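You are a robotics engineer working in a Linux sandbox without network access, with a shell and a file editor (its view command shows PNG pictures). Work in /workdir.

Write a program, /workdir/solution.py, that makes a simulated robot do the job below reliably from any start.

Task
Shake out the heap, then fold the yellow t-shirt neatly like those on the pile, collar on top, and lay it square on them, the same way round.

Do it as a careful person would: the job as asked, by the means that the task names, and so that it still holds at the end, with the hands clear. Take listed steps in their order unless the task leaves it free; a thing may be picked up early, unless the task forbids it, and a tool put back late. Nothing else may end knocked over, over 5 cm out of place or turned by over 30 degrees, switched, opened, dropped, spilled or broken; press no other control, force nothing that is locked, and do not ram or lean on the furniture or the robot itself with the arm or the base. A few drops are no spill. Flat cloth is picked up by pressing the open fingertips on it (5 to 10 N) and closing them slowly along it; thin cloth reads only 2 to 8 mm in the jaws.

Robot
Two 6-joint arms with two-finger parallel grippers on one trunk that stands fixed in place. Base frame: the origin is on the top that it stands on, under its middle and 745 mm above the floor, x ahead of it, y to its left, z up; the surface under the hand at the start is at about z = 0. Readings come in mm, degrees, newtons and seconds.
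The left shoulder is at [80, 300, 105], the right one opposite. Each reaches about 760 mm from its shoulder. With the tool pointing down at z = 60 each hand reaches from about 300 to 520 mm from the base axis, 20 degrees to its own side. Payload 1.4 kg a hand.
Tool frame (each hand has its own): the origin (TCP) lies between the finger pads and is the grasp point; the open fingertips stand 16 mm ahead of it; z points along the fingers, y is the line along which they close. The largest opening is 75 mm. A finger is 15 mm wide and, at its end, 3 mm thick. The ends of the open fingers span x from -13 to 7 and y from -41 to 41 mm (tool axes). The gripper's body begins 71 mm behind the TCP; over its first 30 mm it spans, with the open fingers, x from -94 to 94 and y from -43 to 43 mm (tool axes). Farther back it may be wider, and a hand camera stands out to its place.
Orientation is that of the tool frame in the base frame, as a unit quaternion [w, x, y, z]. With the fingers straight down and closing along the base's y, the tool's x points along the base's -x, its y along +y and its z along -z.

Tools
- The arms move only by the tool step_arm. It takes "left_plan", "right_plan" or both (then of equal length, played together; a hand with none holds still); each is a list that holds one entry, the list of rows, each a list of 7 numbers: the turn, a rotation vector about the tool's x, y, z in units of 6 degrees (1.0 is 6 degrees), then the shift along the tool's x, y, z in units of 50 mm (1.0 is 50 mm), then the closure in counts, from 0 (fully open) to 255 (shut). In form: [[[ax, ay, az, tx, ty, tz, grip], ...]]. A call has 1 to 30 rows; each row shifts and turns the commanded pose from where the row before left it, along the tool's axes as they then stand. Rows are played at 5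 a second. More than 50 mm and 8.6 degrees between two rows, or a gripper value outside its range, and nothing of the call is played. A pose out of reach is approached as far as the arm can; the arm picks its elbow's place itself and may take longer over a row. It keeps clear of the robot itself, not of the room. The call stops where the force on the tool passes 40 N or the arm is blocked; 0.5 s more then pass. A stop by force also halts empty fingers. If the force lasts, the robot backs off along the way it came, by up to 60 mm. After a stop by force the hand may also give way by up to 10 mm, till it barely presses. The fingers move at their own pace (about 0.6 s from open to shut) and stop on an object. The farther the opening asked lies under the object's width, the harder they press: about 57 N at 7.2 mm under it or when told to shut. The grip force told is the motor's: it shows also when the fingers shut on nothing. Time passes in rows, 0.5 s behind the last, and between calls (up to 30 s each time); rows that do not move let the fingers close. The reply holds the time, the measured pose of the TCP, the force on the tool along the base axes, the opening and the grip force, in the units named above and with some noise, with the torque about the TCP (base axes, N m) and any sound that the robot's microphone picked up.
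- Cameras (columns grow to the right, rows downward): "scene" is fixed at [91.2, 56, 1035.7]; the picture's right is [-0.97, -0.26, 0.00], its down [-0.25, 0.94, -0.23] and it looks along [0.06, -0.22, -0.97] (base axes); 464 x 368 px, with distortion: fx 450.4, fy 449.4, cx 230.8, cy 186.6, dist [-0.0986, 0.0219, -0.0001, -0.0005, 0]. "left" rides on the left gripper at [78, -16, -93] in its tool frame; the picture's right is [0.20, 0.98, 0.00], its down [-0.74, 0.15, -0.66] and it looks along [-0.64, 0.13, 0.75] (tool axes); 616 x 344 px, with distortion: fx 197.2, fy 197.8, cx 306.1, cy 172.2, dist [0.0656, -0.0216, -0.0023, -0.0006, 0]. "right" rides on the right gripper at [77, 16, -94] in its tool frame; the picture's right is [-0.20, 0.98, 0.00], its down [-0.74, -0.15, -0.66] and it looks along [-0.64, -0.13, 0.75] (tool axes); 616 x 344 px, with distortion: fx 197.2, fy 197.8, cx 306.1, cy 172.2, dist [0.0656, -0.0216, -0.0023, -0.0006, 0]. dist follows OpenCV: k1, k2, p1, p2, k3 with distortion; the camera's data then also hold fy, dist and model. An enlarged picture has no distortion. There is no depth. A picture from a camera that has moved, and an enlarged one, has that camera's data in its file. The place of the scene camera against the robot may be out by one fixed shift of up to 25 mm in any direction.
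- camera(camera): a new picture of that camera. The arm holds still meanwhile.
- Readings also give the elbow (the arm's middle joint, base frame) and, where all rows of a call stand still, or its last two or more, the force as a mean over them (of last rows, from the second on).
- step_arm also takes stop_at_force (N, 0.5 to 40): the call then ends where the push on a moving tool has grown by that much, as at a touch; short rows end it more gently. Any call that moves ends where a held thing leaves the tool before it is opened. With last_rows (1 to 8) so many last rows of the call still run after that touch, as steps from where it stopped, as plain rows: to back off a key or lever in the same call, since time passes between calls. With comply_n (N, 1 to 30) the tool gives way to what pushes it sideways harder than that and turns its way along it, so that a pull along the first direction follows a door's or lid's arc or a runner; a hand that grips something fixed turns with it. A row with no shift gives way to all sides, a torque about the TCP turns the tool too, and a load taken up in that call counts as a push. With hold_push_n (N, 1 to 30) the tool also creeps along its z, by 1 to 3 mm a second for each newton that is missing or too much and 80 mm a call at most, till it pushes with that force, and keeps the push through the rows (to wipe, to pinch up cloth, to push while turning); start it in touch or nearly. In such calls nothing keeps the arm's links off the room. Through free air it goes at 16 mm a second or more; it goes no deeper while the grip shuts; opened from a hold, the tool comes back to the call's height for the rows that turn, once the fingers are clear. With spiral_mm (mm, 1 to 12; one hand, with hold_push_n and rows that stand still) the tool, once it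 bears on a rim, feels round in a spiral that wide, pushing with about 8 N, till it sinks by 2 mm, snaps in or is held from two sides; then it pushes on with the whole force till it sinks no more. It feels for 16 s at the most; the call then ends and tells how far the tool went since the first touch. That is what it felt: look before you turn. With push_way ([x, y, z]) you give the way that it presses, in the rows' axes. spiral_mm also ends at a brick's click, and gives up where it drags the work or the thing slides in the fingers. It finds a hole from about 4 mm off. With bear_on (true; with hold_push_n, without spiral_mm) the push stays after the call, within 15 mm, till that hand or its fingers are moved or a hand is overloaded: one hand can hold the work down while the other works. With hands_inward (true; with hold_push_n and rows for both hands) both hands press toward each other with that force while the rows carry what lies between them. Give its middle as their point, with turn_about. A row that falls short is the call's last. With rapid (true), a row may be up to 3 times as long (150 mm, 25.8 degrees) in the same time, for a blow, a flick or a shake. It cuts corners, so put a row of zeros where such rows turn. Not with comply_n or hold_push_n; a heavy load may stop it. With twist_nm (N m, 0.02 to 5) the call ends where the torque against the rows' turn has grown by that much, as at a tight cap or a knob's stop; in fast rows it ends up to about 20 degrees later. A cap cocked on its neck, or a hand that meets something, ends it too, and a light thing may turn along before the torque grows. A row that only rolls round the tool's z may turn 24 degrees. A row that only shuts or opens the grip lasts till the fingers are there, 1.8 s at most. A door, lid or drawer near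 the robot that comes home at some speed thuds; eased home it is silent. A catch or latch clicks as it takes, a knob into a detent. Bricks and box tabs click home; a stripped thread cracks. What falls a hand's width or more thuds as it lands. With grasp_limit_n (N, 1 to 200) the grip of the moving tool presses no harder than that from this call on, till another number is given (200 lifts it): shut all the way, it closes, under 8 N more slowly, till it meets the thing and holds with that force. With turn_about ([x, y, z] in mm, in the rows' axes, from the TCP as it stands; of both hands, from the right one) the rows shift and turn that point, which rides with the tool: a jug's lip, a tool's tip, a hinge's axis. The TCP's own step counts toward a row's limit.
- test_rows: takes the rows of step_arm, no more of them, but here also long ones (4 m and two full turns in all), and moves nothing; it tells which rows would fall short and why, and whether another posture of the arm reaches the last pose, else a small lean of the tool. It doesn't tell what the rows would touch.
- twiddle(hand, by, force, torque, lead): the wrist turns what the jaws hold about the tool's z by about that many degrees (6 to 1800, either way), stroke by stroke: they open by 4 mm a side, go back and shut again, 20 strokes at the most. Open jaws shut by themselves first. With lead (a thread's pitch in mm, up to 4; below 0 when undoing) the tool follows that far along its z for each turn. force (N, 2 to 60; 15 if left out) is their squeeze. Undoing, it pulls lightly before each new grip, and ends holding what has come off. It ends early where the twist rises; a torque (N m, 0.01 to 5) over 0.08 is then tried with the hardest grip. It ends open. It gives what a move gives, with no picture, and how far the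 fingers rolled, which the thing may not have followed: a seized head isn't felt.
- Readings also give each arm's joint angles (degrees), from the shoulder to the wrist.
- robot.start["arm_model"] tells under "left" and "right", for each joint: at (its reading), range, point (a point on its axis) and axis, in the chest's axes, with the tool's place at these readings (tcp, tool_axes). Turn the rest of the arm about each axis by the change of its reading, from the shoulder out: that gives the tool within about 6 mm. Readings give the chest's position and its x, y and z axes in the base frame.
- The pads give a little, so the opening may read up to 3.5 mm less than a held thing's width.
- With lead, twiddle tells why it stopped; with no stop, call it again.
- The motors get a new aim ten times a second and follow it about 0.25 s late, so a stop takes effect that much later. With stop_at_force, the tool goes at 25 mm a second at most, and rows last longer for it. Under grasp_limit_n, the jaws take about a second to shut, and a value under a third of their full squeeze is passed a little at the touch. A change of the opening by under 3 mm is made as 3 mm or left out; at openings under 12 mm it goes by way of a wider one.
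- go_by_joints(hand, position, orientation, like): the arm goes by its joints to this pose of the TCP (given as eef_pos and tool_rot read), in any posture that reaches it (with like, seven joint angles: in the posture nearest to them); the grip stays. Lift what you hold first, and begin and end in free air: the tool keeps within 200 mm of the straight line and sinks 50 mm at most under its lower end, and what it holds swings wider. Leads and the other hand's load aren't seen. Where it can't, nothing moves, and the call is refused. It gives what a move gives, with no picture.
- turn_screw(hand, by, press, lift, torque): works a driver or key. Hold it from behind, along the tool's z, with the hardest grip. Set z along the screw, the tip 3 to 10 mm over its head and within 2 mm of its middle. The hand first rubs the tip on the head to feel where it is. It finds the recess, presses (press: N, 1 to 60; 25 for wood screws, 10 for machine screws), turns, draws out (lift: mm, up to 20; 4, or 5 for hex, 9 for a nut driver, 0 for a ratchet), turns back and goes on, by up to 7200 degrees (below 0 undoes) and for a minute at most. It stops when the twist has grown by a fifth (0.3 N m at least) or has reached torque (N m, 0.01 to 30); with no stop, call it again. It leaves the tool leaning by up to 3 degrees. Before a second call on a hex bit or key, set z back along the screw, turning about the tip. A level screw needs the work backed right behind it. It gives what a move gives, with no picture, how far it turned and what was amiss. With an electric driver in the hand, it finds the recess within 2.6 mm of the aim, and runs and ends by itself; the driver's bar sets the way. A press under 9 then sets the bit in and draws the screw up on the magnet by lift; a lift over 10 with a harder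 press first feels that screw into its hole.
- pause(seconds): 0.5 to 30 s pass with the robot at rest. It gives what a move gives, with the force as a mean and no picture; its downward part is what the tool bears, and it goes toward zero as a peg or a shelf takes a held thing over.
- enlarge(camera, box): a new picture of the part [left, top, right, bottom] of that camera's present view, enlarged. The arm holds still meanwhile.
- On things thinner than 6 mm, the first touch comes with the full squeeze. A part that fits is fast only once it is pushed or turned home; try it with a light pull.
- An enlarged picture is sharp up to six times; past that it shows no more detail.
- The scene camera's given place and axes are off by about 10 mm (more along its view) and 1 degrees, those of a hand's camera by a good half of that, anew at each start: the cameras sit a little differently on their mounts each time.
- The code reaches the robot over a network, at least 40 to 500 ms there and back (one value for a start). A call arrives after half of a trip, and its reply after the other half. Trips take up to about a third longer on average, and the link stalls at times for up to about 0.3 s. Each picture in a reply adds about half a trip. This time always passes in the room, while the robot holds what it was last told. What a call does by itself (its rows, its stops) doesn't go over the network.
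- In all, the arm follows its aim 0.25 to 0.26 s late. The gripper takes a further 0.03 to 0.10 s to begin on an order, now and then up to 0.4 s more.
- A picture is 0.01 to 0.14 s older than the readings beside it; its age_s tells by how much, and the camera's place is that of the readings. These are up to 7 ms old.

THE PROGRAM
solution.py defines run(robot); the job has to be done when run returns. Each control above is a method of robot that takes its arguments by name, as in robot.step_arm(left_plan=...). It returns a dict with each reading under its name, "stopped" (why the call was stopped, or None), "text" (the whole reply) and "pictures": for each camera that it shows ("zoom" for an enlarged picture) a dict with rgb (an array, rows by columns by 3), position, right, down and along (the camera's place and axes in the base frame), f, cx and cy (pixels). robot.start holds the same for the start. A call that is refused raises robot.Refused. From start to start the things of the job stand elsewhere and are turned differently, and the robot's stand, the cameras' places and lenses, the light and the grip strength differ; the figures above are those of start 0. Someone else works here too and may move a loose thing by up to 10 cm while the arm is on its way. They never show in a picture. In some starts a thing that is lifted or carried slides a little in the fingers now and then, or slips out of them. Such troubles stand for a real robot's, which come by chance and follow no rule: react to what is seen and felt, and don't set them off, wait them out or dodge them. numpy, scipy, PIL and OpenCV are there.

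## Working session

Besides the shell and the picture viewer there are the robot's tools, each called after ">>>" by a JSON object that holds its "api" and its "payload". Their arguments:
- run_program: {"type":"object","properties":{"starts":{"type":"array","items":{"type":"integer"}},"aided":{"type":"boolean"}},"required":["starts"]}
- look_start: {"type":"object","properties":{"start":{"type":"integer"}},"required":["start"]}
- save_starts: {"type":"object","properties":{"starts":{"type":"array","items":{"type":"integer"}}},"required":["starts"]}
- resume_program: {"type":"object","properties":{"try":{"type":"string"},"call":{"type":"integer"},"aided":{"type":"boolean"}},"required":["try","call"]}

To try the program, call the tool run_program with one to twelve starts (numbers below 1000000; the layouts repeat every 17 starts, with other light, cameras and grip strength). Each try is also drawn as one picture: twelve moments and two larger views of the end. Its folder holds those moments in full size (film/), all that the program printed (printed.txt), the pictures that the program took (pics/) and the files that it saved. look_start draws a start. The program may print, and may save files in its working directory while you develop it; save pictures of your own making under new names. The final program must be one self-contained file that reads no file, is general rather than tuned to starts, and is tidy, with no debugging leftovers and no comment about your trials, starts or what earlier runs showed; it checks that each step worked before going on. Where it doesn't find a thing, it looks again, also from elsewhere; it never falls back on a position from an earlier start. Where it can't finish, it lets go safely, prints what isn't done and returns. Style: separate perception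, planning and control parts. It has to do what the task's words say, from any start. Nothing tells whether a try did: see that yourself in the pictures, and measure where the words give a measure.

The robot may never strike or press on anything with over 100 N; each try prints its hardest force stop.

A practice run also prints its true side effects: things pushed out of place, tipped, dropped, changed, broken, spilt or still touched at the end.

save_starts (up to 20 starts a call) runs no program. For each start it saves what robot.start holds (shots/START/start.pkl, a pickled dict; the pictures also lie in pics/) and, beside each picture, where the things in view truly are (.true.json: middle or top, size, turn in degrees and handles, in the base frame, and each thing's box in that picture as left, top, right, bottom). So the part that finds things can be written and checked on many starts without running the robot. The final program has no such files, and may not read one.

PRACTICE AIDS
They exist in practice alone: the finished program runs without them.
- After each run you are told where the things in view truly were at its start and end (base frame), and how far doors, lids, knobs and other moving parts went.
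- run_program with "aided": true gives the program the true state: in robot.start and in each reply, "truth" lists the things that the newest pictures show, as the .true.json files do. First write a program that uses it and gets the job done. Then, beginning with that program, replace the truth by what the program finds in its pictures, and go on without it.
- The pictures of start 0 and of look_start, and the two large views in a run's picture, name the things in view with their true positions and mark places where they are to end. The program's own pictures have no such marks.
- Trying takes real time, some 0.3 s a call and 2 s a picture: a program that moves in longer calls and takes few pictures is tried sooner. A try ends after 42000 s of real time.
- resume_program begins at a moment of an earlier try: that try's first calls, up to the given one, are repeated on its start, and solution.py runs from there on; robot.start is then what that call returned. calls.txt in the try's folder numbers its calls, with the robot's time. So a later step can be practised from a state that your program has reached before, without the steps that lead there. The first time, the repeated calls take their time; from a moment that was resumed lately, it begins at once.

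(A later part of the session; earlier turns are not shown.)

```bash
cd /workdir; cat src/c_reach.py src/e_arms.py
```

```text
from g_shirt import *
# =============================================================================
# Planning: the arms' reach and paths
# =============================================================================
# A pose is (x, y, z, spin, lean_x, lean_y): the tool points down, is spun about the
# vertical, and is then leant so that the fingers point towards (lean_x, lean_y).

UPPER_ARM, FOREARM, FOREARM_OFFSET, WRIST_LINK = 264.0, 245.0, 60.0, 74.0
TOOL_LENGTH, TOOL_OFFSET, FINGERTIP = 166.3, 44.0, 16.0
SHOULDER_HEIGHT, SHOULDER_OFFSET = 105.0, 20.0
JOINT_LIMITS = np.array([[-140.0, -60.0, 0.0, -85.5, -78.0, -115.0], [140.0, 115.0, 170.0, 85.5, 78.0, 115.0]])
UP = np.array([0.0, 0.0, 1.0, 0.0, 0.0, 0.0])
LEAN_STEP = 6.0
LEANS = np.stack(np.meshgrid(*[np.arange(-120.0, 121.0, LEAN_STEP)] * 2, indexing="ij"), -1)


def foot(hand):
    return np.array([60.0, 300.0 * SIDE[hand]])


def pose(xy, z, spin, tilt=0.0):
    """A pose whose fingers close along a level line, tilted about that line."""
    return np.array([xy[0], xy[1], z, spin, *(tilt * direction(spin))])


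def tool_axes(poses):
    poses = np.asarray(poses, float)
    flat = poses.reshape(-1, 6)
    spin = np.radians(flat[:, 3])
    down = np.zeros((len(flat), 3, 3))
    down[:, 0, 0], down[:, 1, 0] = -np.cos(spin), -np.sin(spin)
    down[:, 0, 1], down[:, 1, 1] = -np.sin(spin), np.cos(spin)
    down[:, 2, 2] = -1.0
    lean = Rotation.from_rotvec(np.c_[flat[:, 5], -flat[:, 4], np.zeros(len(flat))], degrees=True)
    return (lean.as_matrix() @ down).reshape(poses.shape[:-1] + (3, 3))


def on_tips(poses):
    """The poses moved back so that the fingertips, not the TCP, are at their points."""
    poses = np.array(poses, float)
    axes = tool_axes(poses)
    poses[..., :3] -= FINGERTIP * axes[..., 2]
    poses[..., 2] += 5.5 * abs(axes[..., 2, 0])
    return poses


def tips_of(poses):
    return poses[..., :3] + FINGERTIP * tool_axes(poses)[..., 2]


def pose_from_axes(position, axes, near_spin):
    lean = unit(axes[:2, 2]) * np.degrees(np.arccos(np.clip(-axes[2, 2], -1, 1)))
    down = Rotation.from_rotvec([-lean[1], lean[0], 0.0], degrees=True).as_matrix() @ axes
    return np.array([*position, near_spin + wrap(bearing(-down[:2, 0]) - near_spin), *lean])


def dot(a, b):
    return np.einsum("...i,...i", a, b)


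def arm_plane(swing):
    """The level directions along and across the arm, and a function for the directions in its plane."""
    out = np.stack([np.cos(swing), np.sin(swing), np.zeros_like(swing)], -1)
    across = np.stack([-out[..., 1], out[..., 0], out[..., 2]], -1)
    return out, across, lambda angle: np.sin(angle)[..., None] * out + np.cos(angle)[..., None] * UP[:3]


def joint_angles(hand, tcp, axes):
    """Inverse kinematics: the six joint angles in radians, and the room left to full stretch and to the arm's axis."""
    x, y, z = axes[..., 0], axes[..., 1], axes[..., 2]
    rel = tcp - TOOL_OFFSET * x - TOOL_LENGTH * z - [*foot(hand), SHOULDER_HEIGHT]
    swing = np.arctan2(rel[..., 1], rel[..., 0])
    out, across, ray = arm_plane(swing)
    pitch = np.arctan2(-z[..., 2], dot(z, out))
    radius = np.hypot(rel[..., 0], rel[..., 1])
    r, h = radius - SHOULDER_OFFSET - WRIST_LINK * np.cos(pitch), rel[..., 2] + WRIST_LINK * np.sin(pitch)
    span, fore = np.hypot(r, h), np.hypot(FOREARM, FOREARM_OFFSET)
    bend = np.arccos(np.clip((span**2 - UPPER_ARM**2 - fore**2) / (2 * UPPER_ARM * fore), -1, 1))
    shoulder = np.arctan2(r, h) - np.arctan2(fore * np.sin(bend), UPPER_ARM + fore * np.cos(bend))
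    elbow = bend + np.arctan2(FOREARM_OFFSET, FOREARM)
    back = ray(pitch)
    angles = [swing, shoulder, elbow, pitch - shoulder - elbow + np.pi / 2, np.arcsin(np.clip(dot(z, across), -1, 1)),
              np.arctan2(dot(y, back), -dot(x, back))]
    return np.stack(angles, -1), np.minimum((UPPER_ARM + fore - 5 - span) / 2, (radius - 70) / 4)


def linkage(hand, angles):
    """Forward kinematics: the TCP, the tool's axes, and the centres of balls that cover the arm."""
    swing, shoulder, elbow, nod, yaw, roll = np.moveaxis(angles, -1, 0)
    out, across, ray = arm_plane(swing)
    base = np.array([*foot(hand), SHOULDER_HEIGHT])
    joint = base + SHOULDER_OFFSET * out + UPPER_ARM * ray(shoulder)
    along, ahead, back = ray(shoulder + elbow), ray(shoulder + elbow + nod), ray(shoulder + elbow + nod - np.pi / 2)
    bar = joint + FOREARM_OFFSET * ray(shoulder + elbow - np.pi / 2)
    wrist = bar + FOREARM * along + WRIST_LINK * ahead
    yaw, roll = yaw[..., None], roll[..., None]
    z, aside = np.cos(yaw) * ahead + np.sin(yaw) * across, np.cos(yaw) * across - np.sin(yaw) * ahead
    x, y = np.sin(roll) * aside - np.cos(roll) * back, np.cos(roll) * aside + np.sin(roll) * back
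    tcp = wrist + TOOL_OFFSET * x + TOOL_LENGTH * z
    balls = [joint, bar + 54 * along, bar + 140 * along, bar + FOREARM * along, wrist + 65 * back, wrist,
             tcp - TOOL_OFFSET * x - 100 * z, tcp + 78 * x - 16 * SIDE[hand] * y - 93 * z, tcp - 20 * x - 45 * z,
             (base + joint) / 2]
    return tcp, np.stack([x, y, z], -1), np.stack(balls, -2)


def offset_tool(hand, tcp, axes, offsets):
    """Where the tool is when each joint is turned on by its offset."""
    angles = joint_angles(hand, tcp, axes)[0]
    moved, turned_axes, _ = linkage(hand, angles + offsets)
    return tcp + moved - linkage(hand, angles)[0], turned_axes


BALL_RADII = np.array([57.0, 50.0, 42.0, 48.0, 44.0, 40.0, 58.0, 30.0, 38.0, 48.0])
ARM_GAP = 22.0
HAND_BALLS, HAND_RADII, CAMERA_BALL = slice(6, 9), np.array([60.0, 30.0, 55.0]), 7


def resample(path, ticks):
    return np.stack([np.interp(ticks, np.arange(len(path)), column) for column in path.T], 1)


class Cell:
    """The space that the arms keep to: off the wall ahead, the mast, and the wall and shelf at the sides."""
    FRONT, BACK, FLANK = 630.0, -170.0, 425.0
    EAVES, HEADROOM = 188.0, np.array([400.0, 388.0, 378.0, 372.0, 362.0, 362.0, 345.0, 380.0, 365.0, 400.0])

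    def __init__(self):
        self.open_side, self.pile = 0.0, None
        self.offsets = {hand: np.zeros(6) for hand in SIDE}

    def clearance(self, hand, balls):
        x, y, z = balls[..., 0], balls[..., 1], balls[..., 2]
        aside = np.where(y * self.open_side > 0, 0.0, abs(y)) + BALL_RADII
        room = np.minimum.reduce([
            self.FRONT - x - BALL_RADII, x - BALL_RADII - self.BACK, self.FLANK - aside,
            np.maximum(self.EAVES - aside, self.HEADROOM - z), np.hypot(x, y) - BALL_RADII - 35.0, z - BALL_RADII + 8.0])
        if self.pile:
            beside = np.maximum(abs(self.pile.local(balls[..., :2]) - FOLDED_MIDDLE) - FOLDED_SIZE / 2, 0)
            room = np.minimum(room, np.hypot(np.linalg.norm(beside, axis=-1), np.maximum(z - PILE_TOP, 0)) - BALL_RADII + 4.0)
        grip = balls[..., HAND_BALLS, :]
        x, y, z = grip[..., 0], grip[..., 1], grip[..., 2]
        base = np.array([*foot(hand), 105.0])
        upper = balls[..., :1, :] - base
        share = np.clip(((grip - base) * upper).sum(-1) / (upper**2).sum(-1), 0, 1)
        beyond_plate = np.maximum(abs(np.stack([x, abs(y), z], -1) - [60.0, 300.0, 0.0]) - [36.0, 100.0, 20.0], 0)
        own = np.minimum.reduce([
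            np.linalg.norm(grip - base - share[..., None] * upper, axis=-1) - 72.0,
            np.hypot(np.hypot(x - 60.0, abs(y) - 300.0), np.maximum(z - 105.0, 0)) - 76.0,
            np.linalg.norm(beyond_plate, axis=-1) - 38.0,
            np.hypot(np.maximum(np.hypot(x, y) - 55.0, 0), np.maximum(z - 30.0, 0)) - 35.0]) - HAND_RADII
        return np.minimum(room.min(-1), own.min(-1))

    def strain(self, hand, poses, other=None):
        """0 where a pose is comfortable, 1 at the edge of what is allowed, and more beyond it."""
        angles, room = joint_angles(hand, poses[..., :3], tool_axes(poses))
        motors = np.degrees(angles - self.offsets[hand])
        room = np.minimum(room, np.minimum(motors - JOINT_LIMITS[0], JOINT_LIMITS[1] - motors).min(-1))
        balls = linkage(hand, angles)[2]
        gap = self.clearance(hand, balls)
        if other is not None:
            centres, radii = other
            square = ((balls**2).sum(-1)[..., None] + (centres**2).sum(-1)[..., None, :]
                      - 2 * balls @ np.swapaxes(centres, -1, -2))
            between = np.sqrt(np.maximum(square, 0)) - BALL_RADII[:, None] - radii
            gap = np.minimum(gap, between.min((-1, -2)) - ARM_GAP)
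        return np.maximum(np.maximum(1 - room / 5.0, 1 - gap / 10.0), 0.0)

    @staticmethod
    def obstacle(hand, poses):
        return linkage(hand, joint_angles(hand, poses[..., :3], tool_axes(poses))[0])[2], BALL_RADII

    def choices(self, hand, tip, spin, slack=(0, 0), cants=(0.0,), lean=(0.0, 0.0), sweep=0.0):
        """Poses with the fingertips at a point that can also be moved by `sweep` along the line of closing.

        Gives pairs of poses, before and after that, and their costs, cheapest first. A cant raises one of the fingers.
        """
        heading = bearing(tip[:2] - foot(hand))
        spins, tilt, cant = np.reshape(np.meshgrid(spin + np.arange(min(slack), max(slack) + 1, 9), range(-52, 45, 8), cants), (3, -1))
        leans = tilt * direction(spins) + cant * direction(spins + 90)
        poses = on_tips(np.c_[np.tile(tip, (len(spins), 1)), spins, leans.T])
        pairs = np.stack([poses, poses + np.pad(sweep * direction(spins + 90).T, ((0, 0), (0, 4))) - 4 * UP], 1)
        strain = self.strain(hand, pairs).max(1)
        cost = (4 * strain**2 + 1.5 * np.minimum(self.strain(hand, pairs[:, 1] + 70 * UP), 1) + ((spins - spin) / 27)**2
                + ((poses[:, 4:] - lean)**2).sum(1) / 40**2 + ((spins - heading) / 110)**2)
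        order = [k for k in np.argsort(cost) if strain[k] < 0.85 and abs(spins[k] - heading) < 160]
        return pairs[order], cost[order]

    def gaps(self, lefts, rights):
        """The gap between the arms for each pose of the left hand with each pose of the right one."""
        others = self.obstacle("right", rights)[0].reshape(-1, 3)
        return np.array([(cdist(balls, others).reshape(len(balls), len(rights), -1) - BALL_RADII[:, None, None] - BALL_RADII)
                         .min((0, 2)) for balls in self.obstacle("left", lefts)[0]])

    def matches(self, choices, now):
        """Ways to pick one pose for each hand with the arms clear of each other, as (cost, poses), cheapest first."""
        both = {hand: choices.get(hand, (np.tile(now[hand], (1, 2, 1)), np.zeros(1))) for hand in SIDE}
        (lefts, left_cost), (rights, right_cost) = both.values()
        if not len(lefts) or not len(rights):
            return []
        gap = np.minimum(*(self.gaps(lefts[:, k], rights[:, k]) for k in (0, 1)))
        cost = np.where(gap > ARM_GAP + 3, left_cost[:, None] + right_cost + np.maximum(2.5 - gap / 20, 0), np.inf)
        best = zip(*np.unravel_index(np.argsort(cost, axis=None)[:40], cost.shape))
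        return [(cost[i, j], {hand: both[hand][0][k, 0] for hand, k in zip(SIDE, (i, j)) if hand in choices})
                for i, j in best if np.isfinite(cost[i, j])]

    def lean_path(self, hand, path, firm, other):
        """Leans the tool along a path as little as is needed; `firm` marks poses to be kept as they are."""
        if self.strain(hand, path, other).max() < 0.7:
            return path
        shape = LEANS.shape[:2]
        effort = (LEANS**2).sum(-1) / 900.0
        steps = [(i, j) for i in (-1, 0, 1) for j in (-1, 0, 1)]
        pinned = np.flatnonzero(firm)
        total, trace = np.zeros(shape), []
        for k, p in enumerate(path):
            trial = np.broadcast_to(p, shape + (6,)).copy()
            trial[..., 4:] += LEANS
            usable = abs(LEANS).max(-1) <= LEAN_STEP * abs(pinned - k).min()
            usable &= (np.linalg.norm(trial[..., 4:], axis=-1) < 112) & (trial[..., 4:] @ unit(p[:2] - foot(hand)) > -45)
            usable |= effort == 0
            strain = self.strain(hand, trial[usable], (other[0][k], other[1]))
            cost = np.full(shape, 1e9)
            cost[usable] = effort[usable] + 10 * strain**2 + 300 * np.maximum(strain - 0.8, 0)
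            padded = np.pad(total, 1, constant_values=1e12)
            options = np.stack([padded[1 + i:1 + i + shape[0], 1 + j:1 + j + shape[1]] + 1.0 * (i * i + j * j)
                                for i, j in steps])
            trace.append(options.argmin(0))
            total = cost + options.min(0)
        node, leans = np.unravel_index(total.argmin(), shape), []
        for came in trace[::-1]:
            leans.append(LEANS[node])
            node = tuple(np.add(node, steps[came[node]]))
        rough, smooth = path.copy(), path.copy()
        rough[:, 4:] += leans[::-1]
        smooth[:, 4:] += ndimage.gaussian_filter1d(np.array(leans[::-1]), 1.2, axis=0, mode="nearest")
        fine = (self.strain(hand, smooth, other) < np.maximum(self.strain(hand, rough, other), 0.8)) & ~firm
        return np.where(fine[:, None], smooth, rough)

    def worst_strain(self, now, paths):
        """The highest strain on the paths, not counting a strain that they start with and ease."""
        worst = 0.0
        for hand, path in paths.items():
            strain = self.strain(hand, path, self.obstacle(OTHER[hand], paths.get(OTHER[hand], now[OTHER[hand]])))
            eased = np.flatnonzero(strain <= 0.9)
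            worst = max(worst, strain[eased[0] if len(eased) else -1:].max(), 2 * (strain.max() - max(strain[0], 0.5)))
        return worst

    def plan(self, now, keys, firm_keys=(), step=16.0):
        """Fine paths through each moving hand's key poses, where the keys lie on them, and their worst strain."""
        keys = {hand: np.vstack([now[hand], *way]) for hand, way in keys.items()}
        counts = np.ceil(np.maximum(spacing(keys, step, step / 2), 1e-3))
        marks = np.r_[0, np.cumsum(counts)].astype(int)
        ticks = np.arange(marks[-1] + 1)
        firm = np.isin(ticks, [0, *marks[1:][list(firm_keys)]])
        paths = {hand: np.tile(now[hand], (len(ticks), 1)) for hand in SIDE}
        for hand, way in keys.items():
            paths[hand] = resample(way, np.interp(ticks, marks, np.arange(len(marks))))
        order = sorted(keys, key=lambda hand: SIDE[hand] * self.open_side)
        for hand in order:
            other = paths[OTHER[hand]]
            first_of_two = len(order) == 2 and hand == order[0]
            obstacle = (other[:, None, :3], np.array([55.0])) if first_of_two else self.obstacle(OTHER[hand], other)
            paths[hand] = self.lean_path(hand, paths[hand], firm, obstacle)
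        if len(order) == 2 and self.worst_strain(now, paths) > 1.0:
            for hand in order:
                paths[hand] = self.lean_path(hand, paths[hand], firm, self.obstacle(OTHER[hand], paths[OTHER[hand]]))
        paths = {hand: paths[hand] for hand in keys}
        return paths, marks, self.worst_strain(now, paths)

    def rows(self, now, keys, firm_keys, pace, turn_pace):
        """Clear paths with one pose a row, or None. `pace` is in mm a row: one value, or one for each key."""
        for step in (16.0, 7.0):
            paths, marks, strain = self.plan(now, keys, firm_keys, step)
            if strain <= 1.0:
                break
        else:
            return None
        for slowing in (1.0, 0.6, 0.35):
            ticks = [0.0]
            for first, last, speed in zip(marks, marks[1:], np.broadcast_to(pace, len(marks) - 1)):
                part = {hand: path[first:last + 1] for hand, path in paths.items()}
                length = np.r_[0, np.cumsum(spacing(part, speed, turn_pace) + 1e-9)] / slowing
                ticks += list(first + np.interp(np.linspace(0, length[-1], max(int(length[-1] + 0.95), 1) + 1)[1:],
                                                length, np.arange(len(length))))
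            coarse = {hand: resample(path, ticks) for hand, path in paths.items()}
            between = {hand: resample(path, np.arange(0, len(path) - 0.9, 0.25)) for hand, path in coarse.items()}
            if self.worst_strain(now, between) <= 1.1:
                return coarse
        return paths

    def hop(self, now, targets, height, detour):
        keys = {}
        for hand, target in targets.items():
            first, last = (p + max(height - p[2], 0.0) * UP for p in (now[hand], target))
            middle = (first + last) / 2
            middle[:2] += detour * ([420.0, 130.0 * SIDE[hand]] - middle[:2])
            keys[hand] = [first, middle, last, target]
        fresh = [k for k in range(4) if k == 3 or (detour or k != 1) and any(
            abs(way[k] - (way[3] if k else now[hand])).max() > 1 for hand, way in keys.items())]
        return self.rows(now, {hand: [way[k] for k in fresh] for hand, way in keys.items()}, [-1], 85.0, 20.0)

    def route(self, now, targets, height):
        """Legs that bring empty hands to their targets, together or one after the other, or None."""
        for level, detour in ((height, 0.0), (0.7 * height, 0.0), (height, 1.0), (0.7 * height, 0.7), (0.0, 0.0), (0.0, 0.7)):
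            paths = self.hop(now, targets, level, detour)
            if paths is not None:
                return [paths]
        for hand in targets if len(targets) == 2 else ():
            first = self.route(now, {hand: targets[hand]}, height)
            second = first and self.route({**now, hand: targets[hand]}, {OTHER[hand]: targets[OTHER[hand]]}, height)
            if second:
                return first + second
        return None


def spacing(paths, pace, turn_pace):
    """How many rows each step of these simultaneous paths takes."""
    steps = np.array([np.diff(path, axis=0) for path in paths.values()])
    return np.maximum(np.linalg.norm(steps[..., :3], axis=-1) / pace,
                      np.linalg.norm(steps[..., 3:], axis=-1) / turn_pace).max(0)
from c_reach import *
# =============================================================================
# Control: the arms
# =============================================================================

OPEN = 75.0


class Arms:
    """Keeps the commanded poses of both hands and plays planned paths."""

    def __init__(self, robot):
        self.robot = robot
        self.cell = Cell()
        self.reading = robot.start
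        self.aim = {hand: self.read(hand) for hand in SIDE}
        self.now = {hand: self.true_pose(hand, self.aim[hand], 0.0) for hand in SIDE}
        self.opening = {hand: OPEN for hand in SIDE}

    def read(self, hand):
        """The TCP and the tool's axes as the motors tell them."""
        return (np.array(self.reading[hand + "_eef_pos"]),
                Rotation.from_quat(self.reading[hand + "_tool_rot"], scalar_first=True).as_matrix())

    def true_pose(self, hand, tool, near_spin):
        return pose_from_axes(*offset_tool(hand, *tool, self.cell.offsets[hand]), near_spin)

    def measured(self, hand):
        return self.true_pose(hand, self.read(hand), self.now[hand][3])

    def set_offsets(self, offsets):
        self.cell.offsets = offsets
        self.now = {hand: self.true_pose(hand, self.aim[hand], self.now[hand][3]) for hand in SIDE}

    def gap(self, hand):
        return self.reading[hand + "_finger_gap"]

    def force(self, hand):
        return np.array(self.reading[hand + "_contact_force"])

    def move(self, keys, pace=70.0, firm=(), opening=None, turn_pace=20.0, **options):
        """Moves the hands through their key poses, `pace` mm a row."""
        paths = self.cell.rows(self.now, keys, firm, pace, turn_pace)
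        if paths is None:
            raise Setback(f"no clear path for the {' and '.join(keys)} hand")
        self.play(paths, opening, **options)

    def play(self, paths, opening=None, **options):
        """Plays paths that begin at the present poses; `opening` gives a hand one opening, or one a row."""
        count = len(next(iter(paths.values()))) - 1
        gaps = {hand: np.broadcast_to((opening or {}).get(hand, self.opening[hand]), count) for hand in paths}
        done, restarts = 0, 0
        while done < count:
            part = {hand: np.vstack([self.now[hand], path[done + 1:done + 25]]) for hand, path in paths.items()}
            played, trouble = self.send(part, {hand: gaps[hand][done:done + 24] for hand in paths}, options)
            done += played
            if trouble and "left the tool" in trouble and restarts < 5:
                restarts += 1
            elif trouble and "stop_at_force" in options:
                return
            elif trouble and "out of reach" in trouble and restarts < 5:
                restarts, done = restarts + 1, done + 1
            elif trouble:
                raise (Bumped if "force" in trouble else Setback)(trouble)

    def send(self, paths, gaps, options):
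        """One call of step_arm: gives the number of rows that were played in full, and what cut it short."""
        cuts = np.ceil(spacing(paths, 140.0, 18.0) * 0.8 + 1e-6)
        for path in paths.values():
            turns = Rotation.from_matrix(tool_axes(path))
            cuts = np.maximum.reduce([cuts, np.ceil(np.degrees((turns[:-1].inv() * turns[1:]).magnitude()) / 23.5),
                                      np.ceil(np.linalg.norm(np.diff(path[:, :3], axis=0), axis=1) / 140.0)])
        cuts = cuts[np.cumsum(cuts) <= 30]
        ticks = np.interp(np.arange(cuts.sum() + 1), np.r_[0, np.cumsum(cuts)], np.arange(len(cuts) + 1))
        rows, aims = {}, {}
        for hand, path in paths.items():
            path = resample(path, ticks)
            points, axes = offset_tool(hand, path[:, :3], tool_axes(path), -self.cell.offsets[hand])
            points[0], axes[0] = self.aim[hand]
            aims[hand], turns = (points[-1], axes[-1]), Rotation.from_matrix(axes)
            rows[hand] = np.c_[(turns[:-1].inv() * turns[1:]).as_rotvec(degrees=True) / 6.0,
                               turns[:-1].inv().apply(np.diff(points, axis=0)) / 50.0,
                               np.round(255 * (1 - np.clip(gaps[hand][ticks[:-1].astype(int)] / OPEN, 0, 1)))]
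        every = np.vstack(list(rows.values()))
        if np.linalg.norm(every[:, :3], axis=1).max() > 1.42 or np.linalg.norm(every[:, 3:6], axis=1).max() > 0.99:
            options = dict(options, rapid=True)
        self.reading = self.robot.step_arm(**{hand + "_plan": [part.tolist()] for hand, part in rows.items()}, **options)
        short = [line for line in self.reading["text"].splitlines() if "out of reach" in line]
        trouble = self.reading["stopped"] or (short[0] if short else None)
        played = len(cuts)
        if trouble:
            row = re.search(r"row (\d+)", trouble)
            played = int(ticks[min(int(row.group(1)), len(ticks) - 1) - 1]) if row else played - 1
        for hand, path in paths.items():
            self.aim[hand] = self.read(hand) if trouble else aims[hand]
            self.now[hand] = self.measured(hand) if trouble else path[played].copy()
            self.opening[hand] = float(gaps[hand][min(played, len(cuts) - 1)])
        return played, trouble

    def grip(self, opening, **options):
        self.play({hand: np.tile(self.now[hand], (2, 1)) for hand in opening}, opening, **options)

    def settle(self, hand):
        """Sets the robot's aim to the pose kept here, from which it has crept while pushing."""
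        tcp, axes = self.aim[hand]
        try:
            self.reading = self.robot.go_by_joints(
                hand=hand, position=tcp.tolist(), orientation=Rotation.from_matrix(axes).as_quat(scalar_first=True).tolist(),
                like=self.reading[hand + "_joint angles"])
        except self.robot.Refused as refusal:
            self.robot.note('refused', refusal)  # DEV
            self.aim[hand] = (self.read(hand)[0], axes)
            self.now[hand] = self.true_pose(hand, self.aim[hand], self.now[hand][3])
```

```bash
cd /workdir; cat src/i_plans.py src/f_station.py
```

```text
from c_reach import *
from g_shirt import *
# =============================================================================
# Planning: grips, and the courses along which the cloth is carried
# =============================================================================
# A move is (grip, course); a course lists the fingertips' x, y and z and how far the cloth has been turned.

CORNER_INSET, OVERHANG, STROKE_ROOM = 20.0, 13.0, 25.0
TABLE_DEPTH = 480.0
V = dict(release='A', z=6)  # DEV
ARC = np.array([(0.08, 0.3), (0.3, 0.62), (0.5, 0.7), (0.7, 0.6), (0.92, 0.22), (1.0, 0.0)])


class Grip:
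    """A pinch whose fingertips come down on both sides of `point` and meet there."""
    sweep, dip = 0.0, 0.0

    def __init__(self, point, outward, opening=42.0, slack=(-45, 45)):
        self.point, self.outward, self.opening, self.slack = np.asarray(point, float), unit(outward), opening, slack

    def spins(self, hand):
        heading = bearing(self.point - foot(hand))
        return [heading + wrap(bearing(self.outward) + quarter - heading) for quarter in (90, -90)]

    def sense(self, spin):
        return np.sign(direction(spin + 90) @ self.outward)

    def choices(self, cell, hand, spin):
        return cell.choices(hand, np.array([*self.point, 0.0]), spin, self.slack, [-self.dip * self.sense(spin)],
                            sweep=self.sweep * self.sense(spin))

    def landing(self, closed):
        """The pose in which the open fingers come down, for the pose in which they end."""
        aside = self.sweep * self.sense(closed[3]) * direction(closed[3] + 90)
        return closed + np.r_[aside, self.sweep * np.radians(self.dip), np.zeros(3)]


class Scoop(Grip):
    """A grip that takes all layers at an edge: one finger holds them down, the other sweeps in along the table."""

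    def __init__(self, edge, outward, layers=2, depth=33.0, slack=(-36, 36)):
        super().__init__(edge - depth * unit(outward), outward, depth + 15.0, slack)
        self.sweep, self.dip = self.opening / 2, 1.2 * layers


def by_hand(grips):
    return dict(zip(SIDE, sorted(grips, key=lambda grip: -grip.point[1])))


def outer_grips(cloth):
    """Grips at the sharp tips that stick out farthest to the left and to the right."""
    tips = cloth.tips(45)
    tips = sorted(tips[:max(sum(share < 0.345 for _, _, share in tips), 2)], key=lambda tip: tip[0][1])
    return by_hand(Grip(point - 11 * outward, outward) for point, outward, _ in (tips[0], tips[-1]))


def hem_grips(cloth, frame):
    grips, tips = [], [tip[0] for tip in cloth.tips(25)]
    for side in (1, -1):
        corner, outward = frame.place([0, side * HALF_WIDTH]), frame.way([-1, side])
        near = [tip for tip in tips if np.linalg.norm(tip - corner) < 28]
        corner = near[0] if near else cloth.edge(corner, outward)
        down, aside = frame.way([-1, 0]), frame.way([0, side])
        flank = cloth.edge(corner - 22 * down, aside, 3.0)
        grips.append(Scoop(cloth.edge(flank - 12 * aside, down, 3.0), down, 2, 18.0, (9 * side, -27 * side)))
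    return by_hand(grips)


def fold_line_grips(cloth, frame, side, inset):
    """Grips at the hem and at the shoulder, on the line along which that side is folded."""
    up = frame.way([1, 0])
    hem = cloth.edge(frame.place([0, side * (SIDE_FOLD - 2)]), -up, 3.0)
    shoulder = cloth.edge(frame.place([407, side * (SIDE_FOLD + 10)]), up, 3.0)
    return Scoop(hem, -up, 2, 20.0), Grip(shoulder - inset * up, frame.way([-0.35, side]))


def fold_over(grip, target, z):
    """The move that carries a grip over the line halfway to its target."""
    share, rise = ARC.T[:, :, None]
    way = target - grip.point
    return grip, np.hstack([grip.point + share * way, rise * np.linalg.norm(way) / 2 + share * z, 0 * share])


def side_fold(cloth, frame, side):
    """The moves that fold in what lies beyond one side's fold line, at the sleeve and nearest to the hem."""
    (u, v), outward, moves = (frame.local(cloth.outline) * [1, side]).T, frame.way([0, side]), []
    for upper in (True, False):
        zone = u > CROSS_FOLD + 15 if upper else u < CROSS_FOLD - 45
        reach = v[zone].max(initial=0)
        overhang = reach - SIDE_FOLD
        if overhang > (OVERHANG if upper else OVERHANG / 2):
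            tip = u[zone & (v > reach - min(40, 0.4 * overhang))]
            at = (tip.min() + tip.max()) / 2
            edge = cloth.edge(frame.place([at if upper else min(at, tip.min() + 22), side * reach]), outward)
            grip = Scoop(edge, outward, 2, np.clip(0.33 * overhang, 18, 24))
            held = frame.local(grip.point)
            line = min(SIDE_FOLD + 2, side * held[1] - 18) if upper else SIDE_FOLD - 6
            moves.append(fold_over(grip, frame.place([held[0], 2 * side * line - held[1]]), 13.0))
    return moves


def end_grips(cloth, frame, end, way, layers, depth, slack):
    """Grips at both corners of the folded shirt's end that lies at about u = `end` and faces `way` (1, -1) along u."""
    grips, outward = [], frame.way([way, 0])
    for side in (1, -1):
        flank = frame.local(cloth.edge(frame.place([end - 35 * way, side * SIDE_FOLD]), frame.way([0, side])))[1]
        v = side * (np.clip(side * flank, SIDE_FOLD - 12, SIDE_FOLD + 12) - CORNER_INSET)
        grips.append(Scoop(cloth.edge(frame.place([end, v]), outward), outward, layers, depth, side * way * np.array([-27, slack])))
    return grips


def cross_fold(cloth, frame, drag):
    """The moves that lay the hem over to the shoulders; lifting it high first draws the shirt nearer by about `drag`."""
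    grips, moves = end_grips(cloth, frame, 0.0, -1, 4, 24.0, 63), []
    held = frame.local([grip.point for grip in grips])
    for grip, (u, v) in zip(grips, held):
        target = np.array([SHOULDER - u, 1.04 * (v - held[:, 1].mean())])
        course = fold_over(grip, frame.place(target), 19.0)[1]
        if drag:
            top = np.interp(drag, [0, 30, 85, 130], [120, 150, 200, 235])
            lift = [(*frame.place([u + ahead, v]), share * top, 0) for ahead, share in ((14, 0.35), (26, 0.7), (34, 1.0))]
            course = np.vstack([lift, course[2:] - [*(drag * frame.way([1, 0])), 0, 0]])
        moves.append((grip, course))
    return moves


def stacking(cloth, frame, pile):
    """The moves that lift the folded shirt by its shoulders and hem and lay it on the pile, its other face up."""
    grips = end_grips(cloth, frame, SHOULDER, 1, 7, V['depth'], 45)
    held = frame.local([grip.point for grip in grips])
    middle, turn = held.mean(0), wrap(pile.heading + 180 - frame.heading)
    lift = [(*frame.place(middle - [back, 0]), z, 0) for back, z in ((8, 35), (55, 125), (90, 255))]
    lay = [(*pile.place([middle[0] - 4 - back, 0]), PILE_TOP + z, turn)
           for back, z in ((205, 205), (200, 160), (125, 105), (50, 52), (0, 22))]
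    course = np.vstack([lift, np.linspace(lift[-1], lay[0], 5)[1:-1], lay])
    return [(grip, course + [(*turned([0, 1.02 * (v - middle[1])], frame.heading + angle), 0, 0) for angle in course[:, 3]])
            for grip, (_, v) in zip(grips, held)]


def sequence(*stages):
    return {hand: [stage[hand] for stage in stages] for hand in stages[0]}


def pinches(cell, now, grips):
    """For each way round of the hands, the poses in which they can make their grips, as (cost, poses), cheapest first."""
    ways = [[(hand, grip.choices(cell, hand, spin)) for spin in grip.spins(hand)] for hand, grip in grips.items()]
    return [cell.matches(dict(choices), now) for choices in itertools.product(*ways)]


def along_course(hand, closed, end, course):
    """Poses along a course, changing evenly from the one at the pinch to the one at its end."""
    travel = np.cumsum(np.linalg.norm(np.diff(np.vstack([closed[:3], course[:, :3]]), axis=0), axis=1))
    total, poses = course[-1, 3], []
    for (*point, turn), share in zip(course[:-1], travel / travel[-1]):
        heading = bearing(point[:2] - foot(hand))
        spin = (1 - share) * (closed[3] + turn) + share * (end[3] + turn - total)
        lean = (1 - share) * turned(closed[4:], turn) + share * turned(end[4:], turn - total)
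        poses.append([*point, np.clip(spin, heading - 104, heading + 104), *lean])
    return np.vstack([on_tips(poses), end])


def carries(cell, now, moves, pace):
    """Ways to make one move, or two at once, best first, as (grips, poses at the pinch, paths, courses) by hand."""
    options = []
    for hands in itertools.permutations(SIDE, len(moves)):
        grips, courses = (dict(zip(hands, part)) for part in zip(*moves))
        for found in pinches(cell, now, grips):
            for cost, closed in found[:21:20]:
                choices = {}
                for hand, (*tip, turn) in ((hand, courses[hand][-1]) for hand in hands):
                    sense = grips[hand].sense(closed[hand][3])
                    cants = sense * np.array([20, 0, -18, -36])
                    choices[hand] = cell.choices(hand, np.array(tip), closed[hand][3] + turn, (-27, 27), cants,
                                                 20 * turned(grips[hand].outward, turn), -sense * STROKE_ROOM)
                options += [(cost + more, grips, courses, closed, end) for more, end in cell.matches(choices, now)[:1]]
    for cost, grips, courses, closed, end in sorted(options, key=lambda option: option[0])[:4]:
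        keys = {hand: along_course(hand, closed[hand], end[hand], courses[hand]) for hand in grips}
        paths = cell.rows({**now, **closed}, keys, [-1], pace, 15)
        cell.last_cost = cost  # DEV
        if paths:
            yield grips, closed, paths, courses


# =============================================================================
# Planning: holding the shirt up and laying it out
# =============================================================================

HANG_HEIGHT = 455.0


class Lay(NamedTuple):
    """How cloth that hangs `length` from the hands is laid out; y and slant count towards the pile's side."""
    length: float
    x: float
    y: float
    stroke: float
    slant: float = 0.0
    shakes: int = 0
    sweep: float = 50.0
    pace: float = 55.0
    widest: float = 0.0


BY_CUFFS = Lay(280, 220, 20, stroke=120, shakes=2, pace=70, widest=490)
BY_HEM = Lay(400, 175, 0, stroke=170, slant=5.0)
BY_SIDE = Lay(228, 240, 12, stroke=150, sweep=140)


def holding(hand, xy, z, spin, under_shelf):
    """A pose for holding cloth: the higher and farther out it is, the more the tool leans."""
    heading, radius = bearing(xy - foot(hand)), np.linalg.norm(xy - foot(hand))
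    lean = np.interp(z, [0, 140, 330, 460], [np.interp(radius, [160, 280, 520, 650], [-12, 16, 16, 45]), 45, 85, 100])
    if under_shelf:
        heading = np.interp(z, [200, 400], [heading, SIDE[hand] * np.interp(xy[1] * SIDE[hand], [-50, 120], [-15, 20])])
    roll = np.interp(z, [100, 350], [100, 70])
    return on_tips([*xy, z, heading + np.clip(spin - heading, -roll, roll), *(lean * direction(heading))])


class Hang:
    """Both hands holding the cloth, their fingertips `span` apart."""

    def __init__(self, cell, span, spins):
        self.cell, self.span, self.spins = cell, span, spins

    def pair(self, middle, z, turn=0.0):
        return {hand: holding(hand, middle + side * self.span / 2 * direction(90 + turn), z, self.spins[hand] + turn,
                              side != self.cell.open_side) for hand, side in SIDE.items()}

    def aside(self, widest=0.0):
        """The y of the hands' middle that keeps them from under the shelf."""
        return self.cell.open_side * max(widest / 2 - 118, self.span / 2 - 110)

    def aloft(self, x, z, widest=0.0):
        return self.pair([x, self.aside(widest)], z)

    def laying(self, now, lay):
        """Paths that shake the cloth, lower its edge to the table, and lay it out by drawing the hands back."""
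        side = self.cell.open_side
        shaking = [self.aloft(575, z) for z in (max(lay.length, 370), 460) * lay.shakes]
        for more, inward in ((0, 0), (15, 0), (15, 15), (30, 15), (50, 25), (80, 35)):
            x, stages = lay.x + more, []
            for ahead, z in ((620, max(lay.length + 35, 400)), (620, lay.length + 14), (620 - lay.sweep, lay.length - 18),
                             (min(x + 200, 600 - lay.sweep), 158), (x + 55, 42), (x, V['z'])):
                y = lay.y - inward + (ahead - x) * np.tan(np.radians(lay.slant))
                stages.append(self.pair([ahead, side * (max(y, side * self.aside()) if z > 295 else y)], z, side * lay.slant))
            paths = self.cell.rows(now, sequence(*shaking, *stages), (), [120] * len(shaking) + [25, 40, 35] + [lay.pace] * 3, 24)
            if paths:
                return paths
        raise Setback("no way to lay the shirt down")


def lifts(cell, now, grips, widest):
    """Ways to hold the cloth up by two grips, best first, as (grips, poses at the pinch, paths, hang)."""
    between = grips["left"].point - grips["right"].point
    middle, turn = grips["left"].point - between / 2, wrap(90 - bearing(between))
    options = []
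    for found in pinches(cell, now, grips):
        ranked = []
        for cost, closed in found:
            spins = {hand: np.clip(closed[hand][3] + turn, -35 * side - 85, -35 * side + 85) for hand, side in SIDE.items()}
            ranked.append((cost + sum(((spins[hand] - closed[hand][3] - turn) / 60)**2 for hand in SIDE), closed, spins))
        options += sorted(ranked, key=lambda option: option[0])[:25:8]
    for _, closed, spins in sorted(options, key=lambda option: option[0])[:8]:
        hang = Hang(cell, max(np.linalg.norm(between) + (-15 if widest else 16), 180), spins)
        raised = {hand: p + 55 * UP for hand, p in closed.items()}
        for x, z in ((480, 255), (410, 145)):
            places = np.linspace([*middle, 55, -turn], [x, middle[1] / 2, z, -turn / 3], 2 + int(abs(turn) / 40))[1:]
            stages = [hang.pair(place[:2], *place[2:]) for place in places]
            paths = cell.rows(closed, sequence(raised, *stages, hang.aloft(535, 330), hang.aloft(565, HANG_HEIGHT, widest)),
                              (), 85, 22)
            if paths:
                yield grips, closed, paths, hang


# =============================================================================
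# Planning: looking at the pile and sliding it
# =============================================================================

PILE_RADIUS, BOARD = 150.0, np.array([270.0, 220.0])


def viewing_poses(cell, hand, point):
    """Poses in which the hand's camera has the whole pile in view beyond the fingertips, the steepest view first."""
    heading = bearing(point - foot(hand))
    grid = np.reshape(np.meshgrid(range(-150, 101, 50), range(-150, 151, 50), (230, 290, 350), range(-90, 91, 45),
                                  range(0, 61, 15), range(-30, 31, 15)), (6, -1)).T
    poses = np.c_[point + turned(grid[:, :2], heading), grid[:, 2], heading + grid[:, 3], turned(grid[:, 4:], heading)]
    poses = poses[cell.strain(hand, poses) < 0.2]
    rim = np.c_[point + PILE_RADIUS * direction(np.arange(0, 360, 45)).T, np.full(8, PILE_TOP)]
    sights = rim - cell.obstacle(hand, poses)[0][:, None, CAMERA_BALL]
    x, y, z = np.moveaxis(sights @ tool_axes(poses), -1, 0)
    down, aside = np.degrees(np.arctan2(0.2 * SIDE[hand] * y - x, z)), np.degrees(np.arctan2(abs(y), np.hypot(x, z)))
    beyond = np.maximum.reduce([2 * (2 - down), down - 42, aside - 44, 0 * down]).max(1)
    middle = sights.mean(1)
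    return poses[np.argsort(np.hypot(*middle[:, :2].T) / -middle[:, 2] + beyond / 8)][:30:3]


def pile_places(cloth, frame, home):
    """Places beside the folded shirt to which the pile could be slid, best first."""
    side = np.sign(home.origin[1])
    heading = home.heading - wrap(home.heading, 180) + 4
    corners = FOLDED_MIDDLE + BOARD / 2 * [[1, 1], [1, -1], [-1, 1], [-1, -1]]
    for turn, x, room in itertools.product((0, 15, -15), (375, 400, 345), (25, 60)):
        edge = (cloth.outline[:, 1] * side).max() - (Frame([x, 0], heading + turn, FOLDED_MIDDLE).place(corners)[:, 1] * side).min()
        yield Frame([x, side * (edge + room)], heading + turn, FOLDED_MIDDLE)


def sliding(cell, hand, start, goal, z):
    """Poses that press on the pile's middle and take it from one frame to another, round the front of the arm's foot."""
    first, last = start.place(FOLDED_MIDDLE), goal.place(FOLDED_MIDDLE)
    outer = max(first, last, key=lambda point: abs(point[1]))
    corner = [np.clip(290.0, outer[0], max(first[0], last[0])), outer[1]]
    travel = np.r_[0, np.cumsum(np.linalg.norm(np.diff([first, corner, last], axis=0), axis=1) + 1e-6)]
    shares = np.linspace(0, 1, 2 + int(travel[-1] / 45))
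    points = resample(np.array([first, corner, last]), np.interp(shares * travel[-1], travel, range(3)))
    turn, options = wrap(goal.heading - start.heading), []
    for spin in bearing(points.mean(0) - foot(hand)) + np.arange(-60, 61, 30):
        found = [cell.choices(hand, np.array([*point, z]), spin + (share - 0.5) * turn) for point, share in zip(points, shares)]
        if all(len(poses) for poses, _ in found):
            options.append((sum(costs[0] for _, costs in found), np.array([poses[0, 0] for poses, _ in found])))
    if not options:
        raise Setback("no way to slide the pile")
    keys = min(options, key=lambda option: option[0])[1]
    rows = np.r_[0, np.cumsum(spacing({hand: keys}, 22.0, 6.0) + 1e-6)]
    ticks = np.r_[0.0, 0.08, 0.16, 0.28, 0.5, np.linspace(min(1, rows[-1]), rows[-1], 1 + int(rows[-1]))]
    return resample(keys, np.interp(ticks, rows, range(len(keys))))
from d_calib import *
from e_arms import *
from i_plans import *
# =============================================================================
# Control: looking and calibrating
# =============================================================================

GLANCES = ((380, 320, 90, 40), (360, 310, 105, 45), (380, 280, 45, 20))
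SPOTS = ((385, 250, None), (370, 250, -90), (460, 240, 0), (470, 180, None), (430, 110, 80), (480, -40, -40),
         (320, -130, 30), (270, 30, -20), (380, 20, -90))


def park_pose(hand):
    return pose([450.0, 310.0 * SIDE[hand]], 120.0, 0.0, 68.0)


def showing_pose(cell, hand, tip, lean_bearing, camera, other):
    """A pose that shows the fingertips to the camera past the gripper's body, or None."""
    heading = bearing(tip[:2] - foot(hand))
    grid = np.array([(heading + spin, heading + way, size) for spin in range(-90, 91, 30) for way in range(-160, 161, 20)
                     for size in range(30, 81, 8)])
    poses = on_tips(np.c_[np.tile(tip, (len(grid), 1)), grid[:, 0], (grid[:, 2] * direction(grid[:, 1])).T])
    sight = np.einsum("nij,i->nj", tool_axes(poses), unit(camera - tip))
    clear = np.degrees(np.arccos(-sight[:, 2])) > np.where(sight[:, 0] < -0.2, 62, 50)
    lowest = (cell.obstacle(hand, poses)[0][:, 3:8, 2] - BALL_RADII[3:8]).min(1)
    fine = clear & (lowest > tip[2] + 25) & (cell.strain(hand, poses, other) < 0.5)
    fine &= cell.strain(hand, poses - 65 * UP, other) < 0.5
    cost = grid[:, 2] / 20 + abs(grid[:, 1] - heading - lean_bearing) / 50 + abs(grid[:, 0] - heading) / 120
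    return poses[fine][cost[fine].argmin()] if fine.any() else None


class Station:
    """The robot's senses and its basic moves."""

    def __init__(self, robot):
        self.robot = robot
        self.arms = Arms(robot)
        self.cell = self.arms.cell
        self.correction = (np.eye(3), np.zeros(3))

    def scene(self):
        return View(self.robot.camera(camera="scene")["pictures"]["scene"], *self.correction)

    def zoom(self, scene, middle, scale):
        half = scene.size / scale / 2
        middle = np.clip(middle, half, scene.size - half)
        box = [int(round(v)) for v in (*(middle - half), *(middle + half))]
        return View(self.robot.enlarge(camera="scene", box=box)["pictures"]["zoom"], *self.correction)

    def look(self, colour=yellow, z=4.0, scale=3.2):
        """The shirt of that colour as it lies at height z, from the scene picture and enlarged tiles of it."""
        scene = self.scene()
        pixels = scene.pixels(np.pad(Cloth(TableMap([scene], z), colour).outline, ((0, 0), (0, 1)), constant_values=z))
        low, high = np.maximum(pixels.min(0) - 6, 0), np.minimum(pixels.max(0) + 6, scene.size)
        counts = np.ceil((high - low) / (scene.size / scale - 3)).astype(int)
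        tiles = [self.zoom(scene, low + (high - low) * (np.array(tile) + 0.5) / counts, scale) for tile in np.ndindex(*counts)]
        return Cloth(TableMap([scene, *tiles], z), colour)

    def hand_view(self, hand):
        tcp, axes = self.arms.read(hand)
        true_tcp, true_axes = offset_tool(hand, tcp, axes, self.cell.offsets[hand])
        turn = true_axes @ axes.T
        return View(self.robot.camera(camera=hand)["pictures"][hand], turn, true_tcp - turn @ tcp)

    def spot_pile(self):
        """Glances to both sides with the hand cameras; gives the hand on the pile's side and about where the pile is."""
        for x, y, spin, way in GLANCES:
            self.travel({hand: np.array([x, y * side, 150, spin * side, *(60 * direction(way * side))])
                         for hand, side in SIDE.items()})
            found = {hand: pink_patch(self.hand_view(hand), PILE_TOP + 20) for hand in SIDE}
            self.robot.note('spotted', found)  # DEV
            hand = max(found, key=lambda hand: found[hand][0])
            if found[hand][0] > 3000:
                way = found[hand][1] - foot(hand)
                return hand, foot(hand) + np.clip(np.linalg.norm(way), 300, 400) * unit(way)
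        raise Setback("the pile is nowhere to be seen")

    def travel(self, targets, height=130.0, opening=None):
        """Brings empty hands to new poses over the top of what lies on the table."""
        legs = self.cell.route(self.arms.now, targets, height)
        if legs is None:
            raise Setback(f"no clear path for the {' and '.join(targets)} hand")
        for paths in legs:
            self.arms.play(paths, opening)

    def park(self, hands=tuple(SIDE)):
        away = {hand: park_pose(hand) for hand in hands if abs(self.arms.now[hand] - park_pose(hand)).max() > 25}
        if away:
            self.travel(away)

    def stand_clear(self, hand):
        """Takes both hands away from the pile while it stands before this one."""
        self.travel({hand: pose([300, 480 * SIDE[hand]], 170, 40 * SIDE[hand], 20), OTHER[hand]: park_pose(OTHER[hand])}, 170)

    def view_from_above(self, hand, point):
        for target in viewing_poses(self.cell, hand, point):
            if self.cell.route(self.arms.now, {hand: target}, 190):
                self.travel({hand: target}, 190, {hand: 0.0})
                return self.hand_view(hand)
        raise NoWay("the hand's camera cannot get over the pile")

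    def touch_table(self, hand):
        """Lowers the shut fingers until they meet the table; gives the tool as the motors tell it there."""
        above = self.arms.now[hand] - (tips_of(self.arms.now[hand])[2] - 34) * UP
        if self.arms.now[hand][2] > above[2] + 10:
            self.arms.move({hand: [above]}, pace=20.0, firm=[0])
        self.arms.play({hand: above - np.linspace(0, tips_of(above)[2] + 16, 12)[:, None] * UP}, stop_at_force=6)
        tcp, axes = self.arms.read(hand)
        felt = self.arms.reading["stopped"] and tcp[2] + FINGERTIP * axes[2, 2] < 30
        return (tcp, axes) if felt else None

    def calibrate(self, pile):
        """Shows the fingertips to the scene camera and touches the table with them, clear of shirt and pile."""
        self.park()
        scene = self.scene()
        cloth = Cloth(TableMap([scene]))
        sightings, touches = [], []
        for hand, side in SIDE.items():
            other = self.cell.obstacle(OTHER[hand], self.arms.now[OTHER[hand]])
            for x, y, way in SPOTS:
                spot = np.array([x, y * side])
                bare = lookup(cloth.inside, spot) < -85
                tip = np.array([*spot, (36.0 if way is None else 70.0) if bare else 150.0])
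                if way is None:
                    target = on_tips(pose(spot, tip[2], bearing(spot - foot(hand)), 6.0)) if bare else None
                else:
                    target = showing_pose(self.cell, hand, tip, way * side, scene.position, other)
                if target is None:
                    continue
                balls = self.cell.obstacle(hand, target)[0]
                over = np.maximum(lookup(cloth.inside, balls) + 30, PILE_RADIUS - np.linalg.norm(balls[:, :2] - pile, axis=1))
                if bare and ((balls[:, 2] - BALL_RADII < 100) & (over + BALL_RADII > 0))[:-1].any():
                    bare, tip[2], target = False, 150.0, target + (150.0 - tip[2]) * UP
                try:
                    self.travel({hand: target}, opening={hand: 0.0})
                    if way is not None and scene.shows(tip, 4):
                        tcp, axes = self.arms.read(hand)
                        zoom = self.zoom(scene, scene.pixels(tip), 4.5)
                        pixel = find_fingertips(zoom, tcp, axes)
                        self.robot.keep('tip', hand, zoom, (tcp, axes), pixel)  # DEV
                        if pixel is not None:
                            sightings.append((hand, (tcp, axes), zoom.rays(pixel)[0]))
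                    tool = self.touch_table(hand) if bare else None
                    if tool is not None:
                        touches.append((hand, tool))
                except Setback:
                    self.robot.note('calib setback', hand, x, y)  # DEV
                    continue
            self.park([hand])
        offsets, self.correction, misses = fit_calibration(scene, sightings, touches)
        self.robot.keep('calib', scene, sightings, touches)  # DEV
        self.robot.note('calib', len(sightings), len(touches), np.degrees(offsets['left']), np.degrees(offsets['right']), misses)  # DEV
        self.arms.set_offsets(offsets)
```

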